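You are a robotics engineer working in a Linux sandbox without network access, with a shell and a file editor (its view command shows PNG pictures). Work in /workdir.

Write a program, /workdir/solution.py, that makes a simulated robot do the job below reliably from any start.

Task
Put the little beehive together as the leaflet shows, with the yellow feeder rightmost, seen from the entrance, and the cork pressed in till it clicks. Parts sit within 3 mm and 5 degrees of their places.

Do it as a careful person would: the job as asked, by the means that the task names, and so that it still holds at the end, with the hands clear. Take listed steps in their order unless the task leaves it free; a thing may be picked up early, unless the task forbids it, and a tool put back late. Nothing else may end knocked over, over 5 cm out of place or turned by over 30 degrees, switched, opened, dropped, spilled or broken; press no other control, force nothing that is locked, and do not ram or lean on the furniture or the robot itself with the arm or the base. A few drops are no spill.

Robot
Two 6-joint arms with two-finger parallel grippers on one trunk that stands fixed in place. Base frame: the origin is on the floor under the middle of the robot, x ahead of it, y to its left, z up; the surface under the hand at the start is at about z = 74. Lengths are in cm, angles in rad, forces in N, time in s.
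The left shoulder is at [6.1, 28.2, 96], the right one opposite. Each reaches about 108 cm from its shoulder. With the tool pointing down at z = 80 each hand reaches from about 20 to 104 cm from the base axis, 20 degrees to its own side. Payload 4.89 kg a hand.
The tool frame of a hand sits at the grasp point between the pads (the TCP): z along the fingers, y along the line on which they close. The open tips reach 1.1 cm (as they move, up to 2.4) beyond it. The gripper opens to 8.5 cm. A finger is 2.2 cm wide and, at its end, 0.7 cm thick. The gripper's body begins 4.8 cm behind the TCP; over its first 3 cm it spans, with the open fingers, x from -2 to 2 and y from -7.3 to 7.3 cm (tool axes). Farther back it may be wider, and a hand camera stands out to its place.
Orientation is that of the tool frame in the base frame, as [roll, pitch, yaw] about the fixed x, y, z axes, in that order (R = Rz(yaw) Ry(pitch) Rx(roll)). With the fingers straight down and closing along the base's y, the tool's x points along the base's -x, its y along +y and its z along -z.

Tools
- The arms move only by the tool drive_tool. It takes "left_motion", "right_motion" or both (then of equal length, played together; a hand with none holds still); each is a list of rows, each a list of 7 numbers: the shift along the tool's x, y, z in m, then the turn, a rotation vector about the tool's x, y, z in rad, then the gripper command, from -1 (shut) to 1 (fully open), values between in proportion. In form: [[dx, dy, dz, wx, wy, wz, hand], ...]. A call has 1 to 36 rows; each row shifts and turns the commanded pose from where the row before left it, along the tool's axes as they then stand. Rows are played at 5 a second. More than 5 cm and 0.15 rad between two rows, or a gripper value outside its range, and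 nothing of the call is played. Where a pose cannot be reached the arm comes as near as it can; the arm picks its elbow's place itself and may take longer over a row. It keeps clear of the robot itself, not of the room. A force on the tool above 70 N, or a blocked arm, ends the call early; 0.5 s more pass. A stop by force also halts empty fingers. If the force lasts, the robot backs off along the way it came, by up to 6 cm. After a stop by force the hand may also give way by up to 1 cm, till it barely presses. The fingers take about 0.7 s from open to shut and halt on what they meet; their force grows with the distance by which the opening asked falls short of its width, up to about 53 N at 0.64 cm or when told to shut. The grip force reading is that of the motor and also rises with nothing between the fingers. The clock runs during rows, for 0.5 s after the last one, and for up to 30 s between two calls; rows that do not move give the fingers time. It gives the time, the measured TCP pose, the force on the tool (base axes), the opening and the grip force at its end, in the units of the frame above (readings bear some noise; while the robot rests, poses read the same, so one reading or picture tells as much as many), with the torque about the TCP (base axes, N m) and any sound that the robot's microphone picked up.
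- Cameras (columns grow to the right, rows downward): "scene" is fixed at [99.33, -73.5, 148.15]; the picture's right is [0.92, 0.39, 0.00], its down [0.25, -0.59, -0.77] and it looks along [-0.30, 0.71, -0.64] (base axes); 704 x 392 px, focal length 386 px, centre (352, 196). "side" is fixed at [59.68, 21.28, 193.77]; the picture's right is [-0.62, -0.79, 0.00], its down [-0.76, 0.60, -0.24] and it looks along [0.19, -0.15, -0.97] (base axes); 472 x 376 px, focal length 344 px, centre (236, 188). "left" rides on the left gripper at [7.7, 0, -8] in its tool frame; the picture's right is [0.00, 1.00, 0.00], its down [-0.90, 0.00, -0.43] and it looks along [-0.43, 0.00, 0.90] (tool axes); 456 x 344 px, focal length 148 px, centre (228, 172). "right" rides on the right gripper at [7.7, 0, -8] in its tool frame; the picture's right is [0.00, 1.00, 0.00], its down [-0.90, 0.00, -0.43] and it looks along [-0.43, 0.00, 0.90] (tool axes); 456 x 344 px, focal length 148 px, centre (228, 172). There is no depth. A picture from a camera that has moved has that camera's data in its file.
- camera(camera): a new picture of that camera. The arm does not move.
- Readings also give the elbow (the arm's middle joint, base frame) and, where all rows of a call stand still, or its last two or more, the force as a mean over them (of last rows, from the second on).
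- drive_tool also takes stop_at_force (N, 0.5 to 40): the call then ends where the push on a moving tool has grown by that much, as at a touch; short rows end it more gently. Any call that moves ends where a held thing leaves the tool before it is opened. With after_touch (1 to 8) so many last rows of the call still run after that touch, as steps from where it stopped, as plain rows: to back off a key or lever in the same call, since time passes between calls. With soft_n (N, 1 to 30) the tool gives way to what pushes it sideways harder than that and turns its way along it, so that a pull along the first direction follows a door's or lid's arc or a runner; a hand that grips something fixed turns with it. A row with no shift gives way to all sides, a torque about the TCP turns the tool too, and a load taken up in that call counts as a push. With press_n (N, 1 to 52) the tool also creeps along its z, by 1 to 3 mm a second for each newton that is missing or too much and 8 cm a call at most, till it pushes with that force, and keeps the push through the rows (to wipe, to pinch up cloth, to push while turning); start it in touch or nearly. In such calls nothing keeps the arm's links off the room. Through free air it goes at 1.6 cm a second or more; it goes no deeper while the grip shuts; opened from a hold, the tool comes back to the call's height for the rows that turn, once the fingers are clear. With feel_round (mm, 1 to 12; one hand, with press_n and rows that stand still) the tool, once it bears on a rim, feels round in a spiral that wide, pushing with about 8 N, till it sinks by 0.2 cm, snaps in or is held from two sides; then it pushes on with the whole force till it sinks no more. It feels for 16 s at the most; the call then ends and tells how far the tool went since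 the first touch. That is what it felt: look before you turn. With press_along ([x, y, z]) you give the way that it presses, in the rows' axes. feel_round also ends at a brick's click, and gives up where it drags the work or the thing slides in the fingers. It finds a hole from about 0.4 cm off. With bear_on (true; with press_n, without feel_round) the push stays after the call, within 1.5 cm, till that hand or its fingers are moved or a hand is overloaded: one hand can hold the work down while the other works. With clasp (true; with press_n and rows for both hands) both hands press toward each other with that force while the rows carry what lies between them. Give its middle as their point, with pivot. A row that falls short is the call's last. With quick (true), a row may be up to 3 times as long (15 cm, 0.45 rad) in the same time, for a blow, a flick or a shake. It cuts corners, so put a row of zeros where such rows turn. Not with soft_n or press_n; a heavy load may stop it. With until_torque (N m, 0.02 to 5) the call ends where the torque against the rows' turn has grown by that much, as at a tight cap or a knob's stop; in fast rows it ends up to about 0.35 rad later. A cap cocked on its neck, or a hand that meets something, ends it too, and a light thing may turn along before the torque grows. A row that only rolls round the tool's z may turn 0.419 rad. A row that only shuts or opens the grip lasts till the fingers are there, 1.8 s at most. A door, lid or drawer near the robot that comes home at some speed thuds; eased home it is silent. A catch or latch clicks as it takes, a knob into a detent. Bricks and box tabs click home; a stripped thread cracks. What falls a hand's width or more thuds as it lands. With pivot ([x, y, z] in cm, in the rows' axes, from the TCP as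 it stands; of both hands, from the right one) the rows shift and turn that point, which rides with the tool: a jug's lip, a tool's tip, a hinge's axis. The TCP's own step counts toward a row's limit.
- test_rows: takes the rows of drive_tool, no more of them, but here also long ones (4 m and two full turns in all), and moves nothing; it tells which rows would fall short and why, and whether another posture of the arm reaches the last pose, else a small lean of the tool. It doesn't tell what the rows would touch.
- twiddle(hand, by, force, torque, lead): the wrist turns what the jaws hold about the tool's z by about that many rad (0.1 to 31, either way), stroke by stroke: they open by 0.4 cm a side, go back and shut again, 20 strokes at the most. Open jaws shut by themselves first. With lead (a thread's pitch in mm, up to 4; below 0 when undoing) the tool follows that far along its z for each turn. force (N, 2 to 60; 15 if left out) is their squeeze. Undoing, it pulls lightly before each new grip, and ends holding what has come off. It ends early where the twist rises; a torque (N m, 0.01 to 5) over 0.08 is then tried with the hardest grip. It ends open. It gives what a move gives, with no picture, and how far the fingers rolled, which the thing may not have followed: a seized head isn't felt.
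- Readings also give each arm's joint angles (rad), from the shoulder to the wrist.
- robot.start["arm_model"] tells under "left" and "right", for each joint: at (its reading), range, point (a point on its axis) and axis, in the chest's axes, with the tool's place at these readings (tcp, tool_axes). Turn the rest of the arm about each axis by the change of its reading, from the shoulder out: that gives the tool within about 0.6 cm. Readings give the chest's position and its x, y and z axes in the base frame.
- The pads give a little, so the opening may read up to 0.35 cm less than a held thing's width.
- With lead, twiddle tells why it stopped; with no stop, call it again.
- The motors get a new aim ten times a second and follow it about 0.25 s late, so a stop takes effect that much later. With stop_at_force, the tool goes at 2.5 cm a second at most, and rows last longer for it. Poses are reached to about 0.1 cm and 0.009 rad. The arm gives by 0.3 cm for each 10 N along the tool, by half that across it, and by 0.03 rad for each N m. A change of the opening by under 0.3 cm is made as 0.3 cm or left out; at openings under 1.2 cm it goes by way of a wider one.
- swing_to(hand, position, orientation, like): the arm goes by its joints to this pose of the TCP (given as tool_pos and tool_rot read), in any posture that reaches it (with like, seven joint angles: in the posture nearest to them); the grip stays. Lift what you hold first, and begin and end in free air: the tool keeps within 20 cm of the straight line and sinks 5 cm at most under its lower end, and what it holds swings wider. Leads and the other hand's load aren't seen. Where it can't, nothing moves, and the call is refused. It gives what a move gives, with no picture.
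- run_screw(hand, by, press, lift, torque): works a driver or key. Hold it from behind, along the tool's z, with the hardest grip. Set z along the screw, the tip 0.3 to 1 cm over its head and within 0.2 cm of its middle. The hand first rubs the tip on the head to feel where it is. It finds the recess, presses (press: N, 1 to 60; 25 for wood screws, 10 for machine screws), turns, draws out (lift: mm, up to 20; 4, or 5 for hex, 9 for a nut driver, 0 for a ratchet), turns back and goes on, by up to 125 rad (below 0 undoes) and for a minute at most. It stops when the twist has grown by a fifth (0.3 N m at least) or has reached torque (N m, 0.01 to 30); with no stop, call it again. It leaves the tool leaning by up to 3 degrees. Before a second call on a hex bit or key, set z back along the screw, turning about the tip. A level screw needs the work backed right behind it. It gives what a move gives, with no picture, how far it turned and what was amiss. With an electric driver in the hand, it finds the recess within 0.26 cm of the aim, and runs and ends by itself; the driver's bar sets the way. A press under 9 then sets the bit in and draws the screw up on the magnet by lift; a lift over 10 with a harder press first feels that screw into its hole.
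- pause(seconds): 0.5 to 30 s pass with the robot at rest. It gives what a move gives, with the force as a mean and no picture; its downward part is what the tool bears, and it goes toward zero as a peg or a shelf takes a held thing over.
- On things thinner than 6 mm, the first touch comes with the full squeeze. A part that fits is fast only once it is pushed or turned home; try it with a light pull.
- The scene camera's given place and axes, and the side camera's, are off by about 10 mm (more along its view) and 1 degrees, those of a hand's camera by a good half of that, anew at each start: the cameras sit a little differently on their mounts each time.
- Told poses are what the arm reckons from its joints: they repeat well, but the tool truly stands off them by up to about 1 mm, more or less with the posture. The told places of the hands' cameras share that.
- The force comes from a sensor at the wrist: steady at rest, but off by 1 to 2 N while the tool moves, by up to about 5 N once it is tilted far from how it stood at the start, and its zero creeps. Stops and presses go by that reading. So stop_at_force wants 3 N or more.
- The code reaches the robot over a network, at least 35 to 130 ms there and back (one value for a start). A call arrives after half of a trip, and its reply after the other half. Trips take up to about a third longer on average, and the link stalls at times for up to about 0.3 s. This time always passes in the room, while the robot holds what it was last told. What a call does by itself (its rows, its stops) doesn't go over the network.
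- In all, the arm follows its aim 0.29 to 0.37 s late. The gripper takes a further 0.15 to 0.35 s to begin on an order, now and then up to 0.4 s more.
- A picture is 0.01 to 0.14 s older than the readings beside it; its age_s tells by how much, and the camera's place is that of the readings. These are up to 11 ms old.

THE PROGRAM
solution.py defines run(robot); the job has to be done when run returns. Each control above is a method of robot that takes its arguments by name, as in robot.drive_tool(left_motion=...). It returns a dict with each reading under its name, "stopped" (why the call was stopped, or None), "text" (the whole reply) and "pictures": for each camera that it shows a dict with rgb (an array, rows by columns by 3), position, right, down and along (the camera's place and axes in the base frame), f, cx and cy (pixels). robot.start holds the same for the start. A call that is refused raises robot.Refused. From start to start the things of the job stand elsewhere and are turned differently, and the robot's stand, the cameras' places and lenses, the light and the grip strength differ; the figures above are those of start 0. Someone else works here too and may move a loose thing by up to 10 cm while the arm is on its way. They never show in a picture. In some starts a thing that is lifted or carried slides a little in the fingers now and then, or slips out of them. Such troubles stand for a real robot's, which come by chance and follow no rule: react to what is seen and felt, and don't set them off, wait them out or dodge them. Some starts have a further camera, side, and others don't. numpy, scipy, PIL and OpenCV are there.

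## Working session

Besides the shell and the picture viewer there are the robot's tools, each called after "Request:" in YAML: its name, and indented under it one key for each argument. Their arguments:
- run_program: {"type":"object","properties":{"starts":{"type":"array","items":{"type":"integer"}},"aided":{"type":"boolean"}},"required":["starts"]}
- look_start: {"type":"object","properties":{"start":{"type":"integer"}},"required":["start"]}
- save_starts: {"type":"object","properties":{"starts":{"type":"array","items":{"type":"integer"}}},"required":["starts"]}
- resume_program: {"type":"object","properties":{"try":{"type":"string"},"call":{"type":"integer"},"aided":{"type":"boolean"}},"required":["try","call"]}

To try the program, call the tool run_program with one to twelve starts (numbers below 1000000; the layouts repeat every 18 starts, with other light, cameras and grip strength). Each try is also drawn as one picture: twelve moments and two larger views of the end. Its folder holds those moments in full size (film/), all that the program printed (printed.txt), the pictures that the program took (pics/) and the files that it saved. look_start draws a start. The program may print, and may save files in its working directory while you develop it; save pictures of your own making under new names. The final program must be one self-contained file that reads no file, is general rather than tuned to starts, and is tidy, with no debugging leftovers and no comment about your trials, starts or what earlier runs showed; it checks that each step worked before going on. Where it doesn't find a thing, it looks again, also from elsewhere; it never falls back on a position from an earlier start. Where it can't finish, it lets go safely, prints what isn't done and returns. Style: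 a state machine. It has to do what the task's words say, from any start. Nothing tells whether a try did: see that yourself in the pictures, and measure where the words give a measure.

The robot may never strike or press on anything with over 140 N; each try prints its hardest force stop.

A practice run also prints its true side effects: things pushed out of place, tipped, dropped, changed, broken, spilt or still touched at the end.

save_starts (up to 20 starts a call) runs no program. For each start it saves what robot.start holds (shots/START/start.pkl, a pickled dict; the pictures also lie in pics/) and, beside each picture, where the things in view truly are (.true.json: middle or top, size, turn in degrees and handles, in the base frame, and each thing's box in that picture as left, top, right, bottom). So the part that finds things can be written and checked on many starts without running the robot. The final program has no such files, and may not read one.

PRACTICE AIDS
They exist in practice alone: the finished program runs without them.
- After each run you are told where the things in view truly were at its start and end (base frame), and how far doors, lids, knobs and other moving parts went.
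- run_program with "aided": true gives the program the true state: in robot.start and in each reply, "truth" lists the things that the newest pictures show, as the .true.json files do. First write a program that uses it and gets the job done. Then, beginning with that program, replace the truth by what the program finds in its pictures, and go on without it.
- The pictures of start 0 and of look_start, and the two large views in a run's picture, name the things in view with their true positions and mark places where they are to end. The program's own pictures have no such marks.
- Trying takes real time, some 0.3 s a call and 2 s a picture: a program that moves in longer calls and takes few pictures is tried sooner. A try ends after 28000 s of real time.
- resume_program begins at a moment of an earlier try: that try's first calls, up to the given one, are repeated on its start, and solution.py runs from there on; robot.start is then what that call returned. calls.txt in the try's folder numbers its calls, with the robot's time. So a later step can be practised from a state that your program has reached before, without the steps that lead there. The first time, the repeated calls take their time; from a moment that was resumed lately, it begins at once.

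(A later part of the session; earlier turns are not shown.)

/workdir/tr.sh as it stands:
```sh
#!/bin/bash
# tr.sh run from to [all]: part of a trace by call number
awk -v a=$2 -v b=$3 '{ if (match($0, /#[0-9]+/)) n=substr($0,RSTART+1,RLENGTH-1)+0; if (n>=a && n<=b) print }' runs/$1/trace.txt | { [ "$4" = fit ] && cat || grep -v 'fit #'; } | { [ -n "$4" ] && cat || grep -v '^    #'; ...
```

```bash
cd /workdir && ./tr.sh 026_start83 646 690 all | cut -c1-230 | sed -e "s/'press_along': \[[^]]*\]//"; for s in 72 73 75 76 77 78 79 80 81 82; do echo -n "$s: "; grep -A14 "^PRESS" runs/026_start$s/trace.txt | grep -E "press_n': 52" | sed -e 's/  */ /g' -e "s/{[^}]*}//" | cut -c1-150 | head -1; done
```

```text
 #646 t1083 l rows 2 [66.51, 4.58, 77.78] w 2.99 F [-0.5, -0.6, 1.8] T [0.15, -0.07, 0.04]
 misfit aside 19.09 proud -24.55
 #647 t1085 l rows 6 sf14 [66.48, 4.61, 79.67] w 2.99 F [-0.5, -0.4, 0.5] T [0.07, -0.05, -0.01]
 hold [ 0.07 0. 0.01 -0. -0.12 0. ] err [-0.05 0.07 0.15] yaw -25.8 tilt 0.3/0
CARRY #648 real 1103
 #649 t1088 l rows 12 [81.86, 4.91, 107.16] w 2.99 F [-1.1, -1.1, 1.4] T [0.19, -0.11, 0.06]
 hold [ 0.07 0. 0.01 -0. -0.12 0. ] err [0. 0.06 0.14] yaw -26.7 tilt 0.2/1
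 hive [ 85.09 10. 73.99 -0.03 0.04 -89.47] err [ 0.11 0.1 -0.01] yaw 0.5 tilt 0.0/0
 #651 t1090 l rows 3 [84.83, 10.19, 107.23] w 2.99 F [-0.4, -0.6, 1.3] T [0.1, -0.05, 0.03]
PRESS #651 real 1107
 hold [ 0.07 0. 0.01 -0. -0.12 0. ] err [-0.03 0.04 0.11] yaw -26.7 tilt 0.2/1
 hive [ 85.08 9.97 73.99 -0.06 -0. -89.56] err [ 0.09 0.09 -0.01] yaw 0.4 tilt 0.1/0
 #653 t1091 l rows 2 sf5.0 [84.85, 10.27, 107.24] w 2.99 F [-0.6, -0.5, 0.6] T [0.07, -0.1, 0.04]
 #654 t1094 l rows 10 sf5.0 [84.96, 10.21, 103.38] w 2.99 F [-0.4, -0.3, 1.8] T [0.08, -0.06, 0.04]
 #655 t1096 l rows 9 sf5.0 [84.95, 10.21, 103.38] w 2.99 F [-0.8, -0.3, 2.0] T [0.09, -0.09, 0.03]  TOUCH
 lower -0.5 -> 1.06
 #656 t1099 l rows 15 {'press_n': 52.0, , 'soft_n': 2.0} [84.53, 10.33, 102.71] w 2.96 F [
 #657 t1102 l rows 10 {'press_n': 6.0, , 'soft_n': 2.0} [84.6, 10.33, 102.71] w 2.96 F [-1.9
 #658 t1104 l rows 2 [84.6, 10.33, 102.71] w 4.99 F [-1.0, -0.8, 1.2] T [0.15, -0.12, 0.05]
 #659 t1106 l rows 8 sf8 [84.56, 10.33, 105.41] w 4.99 F [-0.8, -0.1, 0.7] T [0.04, -0.1, 0.02]
 #660 t1108 l rows 2 [84.56, 10.33, 105.41] w 0.0 F [-1.0, -0.1, 0.7] T [0.04, -0.11, 0.02]
 #661 t1110 l rows 12 sf4 [84.69, 10.29, 103.65] w 0.0 F [-0.8, 0.4, 2.6] T [0.0, -0.05, 0.02]  TOUCH
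 #662 t1114 l rows 15 {'press_n': 52.0, , 'soft_n': 2.0} [84.61, 10.31, 103.53] w 0.0 F [-0.
 #663 t1117 l rows 10 {'press_n': 6.0, , 'soft_n': 2.0} [84.7, 10.28, 103.61] w 0.0 F [-1.1, 0
 #664 t1119 l rows 2 [84.69, 10.28, 103.58] w 5.04 F [-0.5, -0.7, 0.5] T [0.12, -0.06, 0.04]
 #665 t1122 l rows 8 sf8 [84.67, 10.28, 106.34] w 5.04 F [-0.5, -0.9, 0.5] T [0.16, -0.09, 0.02]
CHECK #665 real 1144
 #667 t1123 l rows 3 [81.7, 5.08, 108.35] w 5.04 F [0.0, -0.6, 1.2] T [0.11, 0.04, 0.01]
 misfit aside 0.11 proud 0.04
 TROUBLE Trouble("the cork hasn't clicked")
RECOVER #668 real 1145
CHOOSE #668 real 1145
== cork at [85.2 9.99 98.68 -0.05 0.09 0.45] left lean 10 cant 0 pinch [0. 0. 1.1] w3.0 open 5.0/5.0 cost 1.1 -> hive [ 85.09 9.99 98.64 -0.05 0.03 -22.06] attempt 3
APPROACH #668 real 1145
 #669 t1126 l rows 11 [84.79, 9.84, 105.94] w 5.04 F [-1.4, -0.8, 1.2] T [0.11, -0.16, 0.0]
 locate cork True err [ 0.37 0.15 -0.34] yaw -30.3 tilt 3.2/12
GRASP #670 real 1147
 #671 t1128 l rows 2 [84.84, 10.12, 105.9] w 5.04 F [0.3, -0.6, 1.6] T [0.1, 0.08, 0.02]
 #672 t1130 l rows 9 sf4 [84.82, 10.08, 102.42] w 5.04 F [-0.4, 0.0, 1.8] T [0.0, -0.01, 0.03]
 locate cork True err [ 0.37 0.2 -0.33] yaw -30.3 tilt 3.4/12
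 locate cork True err [ 0.28 0.1 -0.22] yaw -30.1 tilt 5.4/12
 #674 t1132 l rows 2 [84.83, 10.08, 102.42] w 3.07 F [0.0, -0.4, 2.2] T [0.03, 0.02, 0.05]
 misfit aside 0.22 proud 0.43
PRESS #674 real 1151
 TROUBLE Trouble("the cork isn't seen in the fingers")
RECOVER #675 real 1151
 #676 t1136 l rows 12 sf14 [84.83, 10.19, 107.16] w 3.07 F [-0.6, 0.1, -0.1] T [-0.02, -0.05, -0.02]
CARRY #676 real 1155
 #677 t1139 l rows 9 [91.8, 29.73, 96.75] w 3.07 F [-0.8, -0.5, 1.4] T [0.05, -0.05, 0.01]
SET_DOWN #677 real 1158
 hold [ 0.07 0. -0.15 -0. -0.39 -0. ] err [ 0.16 0.2 -0.31] yaw -29.4 tilt 0.5/9
 #679 t1140 l rows 2 sf5.0 [91.78, 29.74, 96.76] w 3.07 F [-1.2, 0.6, 2.1] T [-0.13, -0.12, -0.05]
 #680 t1148 l rows 35 sf5.0 [91.95, 29.84, 81.15] w 3.07 F [-0.7, -0.4, 2.1] T [0.02, -0.05, 0.02]
 #681 t1150 l rows 7 sf5.0 [91.72, 29.79, 78.57] w 3.07 F [-0.6, -0.6, 2.5] T [0.03, -0.03, 0.02]
 #682 t1152 l rows 9 sf5.0 [91.75, 29.8, 78.37] w 3.07 F [-0.6, -0.3, 3.2] T [0.01, -0.01, 0.02]  TOUCH
 lower -0.5 -> 0.86
 misfit aside 0.02 proud 0.87
 #683 t1153 l rows 2 [91.75, 29.8, 78.38] w 4.97 F [-0.5, 0.0, 2.6] T [-0.04, 0.01, 0.02]
 #684 t1156 l rows 8 sf8 [91.75, 29.8, 81.36] w 4.97 F [-1.0, 0.1, 1.0] T [-0.01, -0.12, -0.04]
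 locate cork False err [-0.21 0.28 0.11] yaw -26.9 tilt 0.4/18
SEARCH #685 real 1169
 #686 t1160 l rows 14 [91.66, 29.77, 107.09] w 4.97 F [-1.0, -0.5, 2.1] T [0.05, -0.08, -0.01]
 #687 t1162 l rows 7 [92.95, 30.48, 89.12] w 4.97 F [-0.8, -0.3, 1.4] T [0.04, -0.08, 0.01]
 #688 t1163 l rows 2 [92.95, 30.48, 89.22] w 8.53 F [-0.8, -0.1, 2.0] T [0.0, -0.09, 0.01]
 #690 t1165 l rows 5 [93.06, 29.92, 88.09] w 8.53 F [-1.3, 0.0, 1.9] T [0.0, -0.16, 0.02]
72:  #512 t869 r rows 15  [84.33, 8.89, 102.56] w 3.0 F [-1.0, 0.3, 50.6] T [0.31, -0.28, 0.01] heard: snap
73:  #617 t1129 l rows 15  [75.51, 0.14, 102.63] w 2.91 F [-2.6, -0.1, 51.3] T [0.0, -0.27, 0.01] heard: snap
75:  #400 t636 r rows 15  [84.32, -0.44, 102.34] w 3.0 F [-2.0, -4.7, 49.3] T [0.37, -0.19, 0.08] heard: snap
76:  #421 t712 r rows 15  [71.48, 1.7, 102.17] w 3.0 F [-5.0, -3.2, 49.0] T [0.23, -0.67, -0.01] heard: snap
77:  #562 t997 r rows 15  [69.7, -10.42, 102.44] w 2.95 F [-0.5, -1.0, 51.2] T [-0.01, -0.06, 0.0] heard: snap
78:  #426 t691 l rows 15  [77.13, -0.49, 102.41] w 2.91 F [-0.2, -0.4, 50.3] T [0.17, -0.25, 0.01] heard: snap
79:  #464 t693 l rows 15  [83.84, 6.41, 102.54] w 2.97 F [-0.3, -1.6, 51.5] T [-0.04, 0.02, 0.0] heard: snap
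80:  #384 t596 r rows 15  [82.51, -5.35, 102.43] w 2.95 F [-2.1, 0.7, 52.4] T [-0.16, -0.23, 0.04] heard: snap
81:  #398 t626 r rows 15  [81.96, -0.15, 102.58] w 2.96 F [-1.5, 0.6, 52.2] T [0.03, -0.15, -0.05] heard: snap
82:  #386 t626 r rows 15  [79.58, -0.63, 102.06] w 2.96 F [-1.8, -0.8, 50.6] T [-0.07, -0.11, -0.06] heard: snap
```

```bash
cd /workdir/dev && cat cork.py drift.py; export OMP_NUM_THREADS=1 OPENBLAS_NUM_THREADS=1; python3 drift.py $(cd ../runs; ls -d 026_*) 2>&1 | tail -14
```

```text
import re,glob,sys,numpy as np
np.set_printoptions(precision=2,suppress=True,linewidth=200)
for f in sorted(sum((glob.glob(f'/workdir/runs/{p}*/trace.txt') for p in sys.argv[1:]),[])):
    L=open(f).read().split('\n'); lean=None; locs=[]
    for i,l in enumerate(L):
        if l.startswith('== cork'): lean=re.search(r'(left|right) lean (\d+).*heading=np.float64\(([\d.]+)',l).groups(); locs=[]
        if 'locate cork True' in l: locs.append(np.array(re.search(r'err \[(.*?)\]',l)[1].split(),float))
        if l.startswith('PRESS'):
            seg=L[i:i+40]; seg=seg[:next((k for k,x in enumerate(seg) if x.startswith('CHECK')),40)]
            g=lambda key:np.array(re.search(r'err \[(.*?)\]',next(x for x in seg if x.startswith('      '+key)))[1].split(),float)
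            try: h,v=g('hold'),g('hive')
            except Exception as e: print(f,e); continue
            low=next(x for x in seg if 'lower' in x).split('->')[1]
            pr=next(x for x in seg if 'press_n' in x)
            F=re.search(r' F (\[.*?\])',pr)[1]
            print(f.split('/')[-2][-11:],lean[0][0],lean[1],'loc',*[x[:2] for x in locs],'hold',h[:2],'rel',(h-v)[:2],f'{np.linalg.norm((h-v)[:2]):.2f} touch',low,F,[('snap' in x) for x in seg if "'press_n': 5" in x])
from fl import *
import re
order=['hive floor','deep hive box','queen excluder','shallow hive box','inner cover','hive roof']
for run in sys.argv[1:]:
    F=fits(run); marks=[]; n=0
    for l in open(f'/workdir/runs/{run}/trace.txt'):
        m=re.search(r'#(\d+)',l)
        if m: n=int(m[1])
        m=re.match(r'  CHECKED (.*?) m ',l)
        if m: marks.append((n,m[1]))
    last={}; out=[]; k=0
    for n,name in marks:
        while k<len(F) and F[k]['n']<=n:
            for t in F[k]['truth'] or []:
                c=np.array(t['centre'][:2],float)
                if t['name']=='hive floor':
                    a=np.radians(t['yaw']); c=c+1.5*np.array([-np.sin(a),np.cos(a)])
                last[t['name']]=c
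            k+=1
        if name in ('deep box','queen excluder','shallow box','inner cover','cork','roof'):
            upto={'deep box':1,'queen excluder':2,'shallow box':3,'inner cover':4,'cork':4,'roof':5}[name]
            out.append(name[:4]+' '+' '.join('%d,%d'%tuple(np.rint(10*(last[o]-last[order[0]]))) for o in order[1:upto+1]))
    print(run[-2:],' | '.join(out))
72 deep 0,1 | quee 1,1 1,2 | shal 1,1 1,2 1,2 | inne 1,1 1,2 1,2 20,-4 | cork 1,1 1,2 1,2 20,-4 | roof 0,1 1,0 1,-1 40,-12 38,-13
73 deep -2,1 | quee -1,0 -2,0 | shal -1,0 -2,0 -2,1 | inne -1,0 -1,1 -1,1 -1,1 | cork -1,0 -1,1 -1,1 -1,1 | roof -1,0 -2,0 -1,1 0,0 0,0
74 deep 0,0
75 deep -1,0 | quee 0,1 -1,1 | shal 0,1 -1,2 0,3 | inne 0,1 -1,1 -1,1 0,2 | cork 0,1 -1,1 -1,1 0,2 | roof 0,1 -1,1 -1,1 -1,2 0,3
76 deep 0,0 | quee 1,0 1,0 | shal 1,0 1,0 2,0 | inne 1,0 2,0 3,0 3,0 | cork 1,0 2,0 3,0 3,0 | roof 1,0 1,0 2,0 3,0 3,1
77 deep 0,0 | quee 0,-1 -1,-1 | shal 0,-1 -1,-1 -2,-2 | inne 0,-1 -1,-2 -2,-3 -2,-3 | cork 0,-1 -1,-2 -2,-3 -2,-3 | roof -1,-1 -2,-2 -2,-3 -3,-2 -2,-2
78 deep 0,0 | quee 0,0 0,-1 | shal 0,0 -1,-1 -2,0 | inne 0,0 0,0 -1,0 -1,0 | cork 0,0 0,0 -1,0 -1,0 | roof 0,0 0,0 -1,0 -1,-1 -1,-1
79 deep 0,0 | quee 1,1 2,2 | shal 1,1 2,2 1,1 | inne 1,0 0,-1 0,-2 0,-2 | cork 1,0 0,-1 0,-2 0,-2 | roof 1,-1 2,-1 3,-2 4,-1 5,0
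80 deep -1,1 | quee 0,0 0,0 | shal 0,0 0,0 1,0 | inne -1,1 0,1 0,0 1,0 | cork -1,1 0,1 0,0 1,0 | roof -1,1 0,1 1,0 2,-1 3,-1
81 deep 0,-1 | quee 0,-1 -1,-1 | shal 0,-1 -1,-1 -1,-1 | inne 0,-1 -1,0 -1,0 -2,0 | cork 0,-1 -1,0 -1,0 -2,0 | roof 0,-1 0,0 -1,0 -1,-1 -1,0
82 deep 1,0 | quee 1,0 1,1 | shal 1,0 1,1 2,1 | inne 0,1 1,2 1,3 1,3 | cork 0,1 1,2 1,3 1,3 | roof 1,1 1,2 2,3 3,3 3,3
83 deep 1,0 | quee 1,-1 1,0 | shal 1,-1 1,0 1,-1 | inne 0,-1 -1,-2 -2,-1 -1,-2
```

```bash
cd /workdir && for s in 79 80; do n=$(grep -n "^== roof" runs/026_start$s/trace.txt | tail -1 | cut -d: -f1); tail -n +$n runs/026_start$s/trace.txt | grep -v "fit #" | sed -e 's/  */ /g' -e "s/{'stop_at_force': \([0-9.]*\)}/sf\1/" -e 's/stopped in row [0-9]* ([a-z]* hand)://' | cut -c1-130 | awk 'NR==1 || NR>11' | head -24; done
```

```text
== roof at [ 74.57 -14.59 74.04 0.07 -0.5 0.07] left lean 20 cant 0 pinch [ 0. -3. 3.9] w1.8 open 3.6/3.6 cost 1.5 -> hive [ 84.17
 #481 t733 l rows 2 [74.66, -16.5, 80.42] w 1.79 F [0.0, -0.8, -0.1] T [0.06, 0.3, -0.08] the left forearm leant on something, up 
 #482 t740 l rows 35 sf14 [74.67, -16.38, 96.02] w 1.79 F [0.7, -0.7, -3.6] T [-0.02, 0.05, -0.02]
 #483 t742 l rows 6 sf14 [74.7, -16.5, 98.13] w 1.79 F [-0.2, -1.9, -3.8] T [0.12, -0.06, 0.02]
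 hold [-0.08 0. -0.12 -0. -0.14 0. ] err [ 0.06 0.1 -0.04] yaw -0.4 tilt 0.3/0
CARRY #484 real 936
 #485 t744 l rows 3 [74.74, -16.53, 100.41] w 1.79 F [0.9, -1.6, -4.2] T [0.08, 0.1, -0.04]
 #486 t747 l rows 15 [77.29, -9.42, 110.14] w 1.79 F [1.8, -1.2, -2.9] T [0.13, 0.16, 0.06]
 hold [-0.08 0. -0.12 -0. -0.14 0. ] err [-0.03 0.09 -0.02] yaw 0.0 tilt 0.1/0
 hive [ 84.67 6.49 73.95 0. -0.01 -89.76] err [ 0.16 0.3 -0.05] yaw 0.2 tilt 0.0/0
 #488 t750 l rows 7 [86.81, 6.48, 110.0] w 1.79 F [0.7, -0.7, -2.9] T [0.06, -0.02, 0.06]
SEAT #488 real 942
 hold [-0.08 0. -0.12 -0. -0.14 0. ] err [-0.11 0.09 0.14] yaw -0.1 tilt 0.1/2
 hive [ 84.67 6.49 73.95 0. -0.01 -89.76] err [ 0.16 0.3 -0.05] yaw 0.2 tilt 0.0/0
 #490 t751 l rows 2 sf5.0 [86.82, 6.43, 110.02] w 1.79 F [1.0, 0.0, -3.2] T [-0.04, 0.05, -0.01]
 #491 t752 l rows 5 sf5.0 [86.73, 6.57, 108.51] w 1.79 F [1.4, -0.2, -2.5] T [0.01, 0.14, 0.04]
 #492 t754 l rows 9 sf5.0 [86.71, 6.41, 107.76] w 1.79 F [1.0, -1.2, -1.9] T [0.07, 0.2, 0.13]  TOUCH
 lower -0.5 [0. 0.] -> 0.32
 hold [-0.08 0. -0.12 -0. -0.14 0. ] err [-0.13 0. 0.11] yaw 0.1 tilt 0.4/2
 hive [ 84.67 6.49 73.95 0. -0.01 -89.76] err [ 0.16 0.2 -0.05] yaw 0.2 tilt 0.0/0
 #494 t756 l rows 2 [86.78, 6.46, 107.78] w 3.63 F [1.7, 0.4, 0.1] T [-0.08, 0.25, -0.01]
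 #495 t758 l rows 8 sf8 [86.7, 6.49, 110.78] w 3.63 F [2.1, -0.9, -0.8] T [0.09, 0.25, 0.03]
CHECK #495 real 950
 #497 t760 l rows 3 [86.71, 12.48, 112.79] w 3.63 F [1.5, -0.4, -0.2] T [0.03, 0.18, 0.03]
== roof at [ 73.62 -24.21 74.01 -0.22 -0.09 2.11] right lean 20 cant 0 pinch [0. 0. 3.9] w1.8 open 3.6/3.6 cost 0.8 -> hive [ 83.0
 #401 t631 r rows 6 sf14 [73.68, -25.05, 82.45] w 1.8 F [0.0, 1.3, -3.0] T [-0.2, -0.02, 0.08]
 hold [-0.09 0. -0.07 0. -0.09 -0. ] err [-0.07 -0.14 0.06] yaw 0.1 tilt 0.2/0
CARRY #402 real 671
 #403 t635 r rows 15 [73.64, -25.04, 109.13] w 1.8 F [-0.1, 1.1, -3.0] T [-0.15, -0.03, 0.06]
 #404 t638 r rows 14 [87.36, -8.45, 110.06] w 1.8 F [-0.2, 1.1, -3.0] T [-0.17, -0.04, 0.0]
 hold [-0.09 0. -0.07 0. -0.09 -0. ] err [-0.11 -0.05 0.07] yaw 0.1 tilt 0.4/0
 hive [ 83.09 -5.53 73.96 -0.02 -0.01 -88.86] err [-0.01 -0.02 -0.04] yaw 0.1 tilt 0.0/0
 #406 t640 r rows 3 [82.21, -5.58, 110.04] w 1.8 F [-0.1, 1.4, -3.0] T [-0.19, -0.05, -0.04]
SEAT #406 real 679
 hold [-0.09 0. -0.07 0. -0.09 -0. ] err [-0.11 -0.05 0.14] yaw 0.1 tilt 0.4/0
 hive [ 83.13 -5.56 73.98 -0. 0. -88.96] err [ 0.03 -0.06 -0.02] yaw 0.0 tilt 0.0/0
 #408 t642 r rows 2 sf5.0 [82.23, -5.58, 110.07] w 1.8 F [0.1, 1.0, -2.9] T [-0.14, -0.02, 0.0]
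 #409 t643 r rows 5 sf5.0 [82.22, -5.57, 108.61] w 1.8 F [-0.3, 1.1, -2.8] T [-0.15, -0.03, -0.02]
 #410 t645 r rows 9 sf5.0 [82.18, -5.57, 107.67] w 1.8 F [-1.2, 2.1, -2.2] T [-0.27, -0.14, -0.04]  TOUCH
 lower -0.5 [0. 0.] -> 0.14
 hold [-0.09 0. -0.07 0. -0.09 -0. ] err [-0.11 -0.05 0.07] yaw 0.2 tilt 0.1/0
 hive [ 83.15 -5.61 73.99 -0.01 0. -89.09] err [ 0.05 -0.11 -0.01] yaw -0.1 tilt 0.0/0
 #412 t647 r rows 2 [82.19, -5.57, 107.68] w 3.64 F [-0.4, 1.3, 0.1] T [-0.18, -0.07, -0.03]
 #413 t649 r rows 8 sf8 [82.22, -5.57, 110.69] w 3.64 F [-0.6, 1.2, -0.6] T [-0.18, -0.12, -0.04]
CHECK #413 real 691
 #415 t651 r rows 2 [82.24, -5.55, 111.01] w 3.64 F [-0.5, 1.2, 0.2] T [-0.19, -0.09, -0.02]
 #416 t652 r rows 3 [85.28, -10.73, 112.7] w 3.64 F [-0.3, 1.3, -0.6] T [-0.18, -0.08, -0.03]
 misfit aside 0.06 proud 0.03
```

```bash
cd /workdir && grep -n "leant\|struck\|bumped\|touched" runs/01[23]_*/trace.txt runs/02[56]_*/trace.txt | sed -e 's/  */ /g' -e "s/{'stop_at_force': \([0-9.]*\)}/sf\1/" -e 's/ F \[[^]]*\] T \[[^]]*\]//' -e 's/runs\///' -e 's/.trace.txt:[0-9]*://' | cut -c1-200 | head -40; head -c 600 runs/026_start79/calls.txt; ls runs/026_start79 | head -20
```

```text
012_start43 #384 t619 l rows 35 sf4 [74.36, -11.09, 80.6] w 3.6 the left forearm leant on something, up to 11 N
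012_start43 #386 t621 l rows 2 [74.34, -11.09, 80.62] w 1.8 the left forearm leant on something, up to 6 N
012_start43 #387 t628 l rows 35 sf14 [74.38, -11.1, 95.77] w 1.8 the left forearm leant on something, up to 4 N
026_start73 #345 t578 r rows 8 sf5.0 [69.2, 21.73, 83.21] w 1.79 the right forearm leant on something, up to 5 N
026_start73 #346 t580 r rows 2 [69.19, 21.74, 83.18] w 3.36 the right forearm leant on something, up to 6 N
026_start73 #347 t582 r rows 8 sf8 [69.23, 21.76, 86.1] w 3.36 the right forearm leant on something, up to 5 N
026_start79 #478 t728 l rows 35 sf4 [74.57, -16.81, 84.18] w 3.63 the left forearm leant on something, up to 12 N
026_start79 #479 t731 l rows 9 sf4 [74.58, -16.56, 80.51] w 3.63 the left forearm leant on something, up to 24 N
026_start79 #481 t733 l rows 2 [74.66, -16.5, 80.42] w 1.79 the left forearm leant on something, up to 4 N
1 0.1 s camera
2 2.4 s drive_tool
3 3.5 s drive_tool
4 5.5 s drive_tool
5 5.6 s camera
6 7.5 s drive_tool
7 7.6 s camera
8 10.6 s drive_tool
9 10.7 s camera
10 12.4 s drive_tool
11 12.5 s camera
12 13.7 s camera
13 15.8 s drive_tool
14 16.9 s drive_tool
15 19.9 s drive_tool
16 20.0 s camera
17 21.6 s drive_tool
18 21.7 s camera
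19 24.9 s drive_tool
20 25.0 s camera
21 26.8 s drive_tool
22 26.9 s camera
23 61.7 s drive_tool
24 63.6 s drive_tool
25 63.7 s camera
26 64.8 s drive_tool
27 67.1 s drive_tool
28 67.2 s camera
29 69.0 s drive_tool
30 70.9 s drive_tool
31 71.0 s camera
32 73.0 s drive_tcalib_left.pkl
calib_right.pkl
calls.txt
film
film.png
fits.pkl
pics
printed.txt
search.pkl
solution.py
trace.txt
```

```bash
cd /workdir && grep -A22 "^== roof" runs/026_start79/trace.txt | grep -v "fit #" | sed -e 's/  */ /g' | cut -c1-150 | head -13; cat dev/kin.py | head -50; cat src/c_gripper.py
```

```text
== roof at [ 74.57 -14.59 74.04 0.07 -0.5 0.07] left lean 20 cant 0 pinch [ 0. -3. 3.9] w1.8 open 3.6/3.6 cost 1.5 -> hive [ 84.17 6.13 101.06 0.01 0.
APPROACH #473 real 907
 #474 t718 l rows 9 [74.45, -16.69, 99.5] w 5.04 F [0.5, -1.3, -0.6] T [0.12, 0.03, -0.01]
 #475 t719 l rows 2 [74.45, -16.68, 99.5] w 3.63 F [0.9, -1.3, -0.3] T [0.14, 0.08, -0.03]
 locate roof True err [0.11 0.06 0.07] yaw 0.2 tilt 0.2/0
GRASP #476 real 909
 #477 t720 l rows 2 [74.62, -16.6, 99.51] w 3.63 F [0.6, -0.9, -0.9] T [0.05, 0.07, -0.03]
 #478 t728 l rows 35 {'stop_at_force': 4} [74.57, -16.81, 84.18] w 3.63 F [0.7, -1.0, 0.7] T [0.17, 0.07, -0.02] the left forearm leant on something, 
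 #479 t731 l rows 9 {'stop_at_force': 4} [74.58, -16.56, 80.51] w 3.63 F [0.1, -1.0, 0.2] T [0.11, -0.02, 0.0] the left forearm leant on something, up
 locate roof True err [0.07 0.05 0.04] yaw 0.1 tilt 0.2/0
 locate roof True err [0.08 0.05 0.04] yaw 0.1 tilt 0.2/0
 #481 t733 l rows 2 [74.66, -16.5, 80.42] w 1.79 F [0.0, -0.8, -0.1] T [0.06, 0.3, -0.08] the left forearm leant on something, up to 4 N
 #482 t740 l rows 35 {'stop_at_force': 14} [74.67, -16.38, 96.02] w 1.79 F [0.7, -0.7, -3.6] T [-0.02, 0.05, -0.02]
import numpy as np, pickle
from scipy.spatial.transform import Rotation as Rot
def rotm(a,t):
    K=np.array([[0,-a[2],a[1]],[a[2],0,-a[0]],[-a[1],a[0],0]])
    return np.eye(3)+np.sin(t)*K+(1-np.cos(t))*K@K
class Arm:
    def __init__(s,start,h):
        m=start['arm_model'][h]
        s.at=np.array(m['at']); s.rng=np.array(m['range']); s.pt=np.array(m['point']); s.ax=np.array(m['axis'])
        s.tcp=np.array(m['tcp']); s.R=np.array(m['tool_axes']).T
        s.c=np.array(start['chest position']); s.C=np.array(start['chest axes']).T
        s.idx=[i for i in range(7) if np.linalg.norm(s.ax[i])>0.5]
    def fk(s,q):
        R=s.C.copy(); t=s.c.copy(); pts=[];axs=[]
        for i in s.idx:
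            pts.append(R@s.pt[i]+t); axs.append(R@s.ax[i])
            Ri=rotm(s.ax[i]/np.linalg.norm(s.ax[i]),q[i]-s.at[i])
            t=t+R@(s.pt[i]-Ri@s.pt[i]); R=R@Ri
        return R@s.tcp+t,R@s.R,np.array(pts),np.array(axs)
    def ik(s,p,R,q0,it=60):
        q=np.array(q0,float)
        for k in range(it):
            pp,RR,pts,axs=s.fk(q)
            e=np.r_[p-pp,20*Rot.from_matrix(R@RR.T).as_rotvec()]
            if np.linalg.norm(e)<0.01: break
            J=np.vstack([np.cross(axs,pp-pts).T,20*axs.T])
            d=np.linalg.solve(J.T@J+0.5*np.eye(6),J.T@e)
            d*=min(1,0.3/np.abs(d).max())
            q[s.idx]+=d; q=np.clip(q,s.rng[:,0],s.rng[:,1])
        return q,np.linalg.norm(e)
if __name__=='__main__':
    import sys; sys.path.insert(0,'/workdir/dev')
    from base0 import down
    st=pickle.load(open('/workdir/shots/0/start.pkl','rb'))
    a=Arm(st,'right')
    print(a.fk([0.202, 1.066, 0.0, 0.433, 2.098, 1.689, 0.166])[:2], down(0,35))
    for pitch in (0,10,20,30,45,60,80,90):
        out=[]
        for y,z in ((-42,80),(-30,80),(-12,80),(0,80),(10,80),(-12,90),(-12,100),(0,110),(10,110)):
            q=a.at; best=0
            for x in np.arange(70,125,1.0):
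                q,e=a.ik(np.array([x,y,z]),down(0,pitch),q)
                if e<0.1 and q[3]>0.2: best=x
                else: break
            out.append((y,z,best))
        print(pitch,[(y,z,int(b)) for y,z,b in out])

# -------------------------------------------------------------------------------------- gripper

FULL_OPENING = 8.5
CAMERA_MOUNT = shift(7.7, 0, -8.0) @ turn(y=-0.4456) @ turn(z=np.pi / 2)


def tip_length(opening):
    """How far the finger tips reach beyond the TCP; the fingers swing on a parallelogram."""
    return np.sqrt(5.715 ** 2 - (opening / 2 - 0.49) ** 2) - 3.23


def link(a, b, radius, half_width):
    """A flat bar with rounded ends between two (y, z) points."""
    rim = radius * np.array([[np.cos(k * np.pi / 4), np.sin(k * np.pi / 4)] for k in range(8)])
    outline = np.vstack([rim + a, rim + b])
    return prism(outline[ConvexHull(outline).vertices], 0, -half_width, half_width)


def finger_solids(opening):
    """The solids of both fingers and their links, in the tool frame."""
    y, z = opening / 2, tip_length(opening)
    inner, outer = np.array([y + 0.78, z - 4.46]), np.array([y + 2.57, z - 5.11])
    swing = np.arctan2(3.76, 4.3) - np.arctan2(y - 0.49, z + 3.23)
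    knuckle = np.array([3.06, -8.31]) + 3.18 * np.array([np.cos(swing - 0.13), np.sin(swing - 0.13)])
    one = [prism([(y, z), (y + 0.7, z), (y + 0.75, z - 3.75), (y, z - 3.75)], 0, -1.1, 1.1),
           prism([(y + 0.7, z - 0.55), (y + 1.32, z - 1.6), (y + 1.34, z - 3.75), (y + 0.7, z - 3.75)], 0, -0.75, 0.75),
           link(inner, outer, 0.6, 1.35), link(outer, knuckle, 0.6, 1.35),
           link(inner, (1.27, -7.66), 0.65, 1.95), link(knuckle, (3.06, -8.31), 0.6, 1.0)]
    return [solid for part in one for solid in mirrored(part, y=True)]


PALM = [box(-1.9, 1.9, -2.0, 2.0, -8.0, -4.8), lathe((3.0, -7.0), (3.75, -8.5), (3.75, -15.0), sides=12)]
FITTINGS = [box(-5.3, -3.5, -1.5, 1.5, -12.0, -8.3), carried(CAMERA_MOUNT, box(-1.9, 1.9, -1.9, 1.9, -2.8, 0.6)),
            box(3.5, 8.0, -0.6, 0.6, -12.5, -10.0)]
FINGER_OUTLINE = np.array([  # straight stretches of the open gripper's outline on one side, as its camera sees it
    [(-1.013, -4.241, -2.593), (-1.047, -4.260, 0.424)], [(-0.707, -4.266, 0.940), (0.627, -4.240, 0.897)],
    [(0.736, -5.566, -0.521), (0.729, -5.585, -2.323)], [(1.231, -7.379, -4.156), (1.231, -7.230, -5.346)],
    [(0.718, -6.153, -3.268), (0.723, -6.649, -3.453)], [(1.043, -0.813, -4.984), (1.053, -1.401, -4.988)],
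    [(1.040, -0.123, -5.161), (1.040, -0.627, -5.025)], [(0.764, -1.686, -5.114), (0.765, -1.975, -5.251)],
    [(0.799, -2.038, -5.313), (0.744, -2.274, -5.485)], [(1.760, -3.851, -5.793), (1.776, -3.373, -6.350)]])


@functools.cache
def gripper(opening):
    return Model(black=finger_solids(opening) + PALM + FITTINGS)
```

```bash
cd /workdir && ls && ls src dev && wc -l src/*.py
```

```text
build.sh
dev
pics
runs
shots
solution.py
src
src_old
start0
tr.sh
dev:
S.npy
S2.npy
a.png
b.png
ba.py
base0.py
base1.py
bias.py
c.png
col.py
cork.py
data.py
debug.py
dims.pkl
dims.py
drift.py
drop.py
ed.py
fl.py
g0.txt
g1.txt
gt.py
gt2.py
h1.py
h2.py
h3.py
hs.py
kin.py
lib.py
logs.py
lows.py
mk.sh
overlay.py
pmodels.py
rect.py
s1.py
s2.py
s3.py
sheet.py
sil.py
sil2.py
sv.py
t1.py
t10.py
t11.py
t12.py
t13.py
t2.py
t20.py
t21.py
t22.py
t23.py
t24.py
t25.py
t26.py
t27.py
t28.py
t29.py
t3.py
t30.py
t31.py
t32.py
t4.py
t40.py
t41.py
t42.py
t43.py
t44.py
t45.py
t46.py
t5.py
t6.py
t7.py
t8.py
t9.py
test_cork.py
top.py
truths.py

src:
a_head.py
b_solids.py
c_gripper.py
d_view.py
e_parts.py
f_search.py
g_arm.py
h_plan.py
i_hand.py
j_machine.py
    93 src/a_head.py
   119 src/b_solids.py
    46 src/c_gripper.py
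   240 src/d_view.py
   213 src/e_parts.py
   384 src/f_search.py
   133 src/g_arm.py
   304 src/h_plan.py
   171 src/i_hand.py
   446 src/j_machine.py
  2149 total
```

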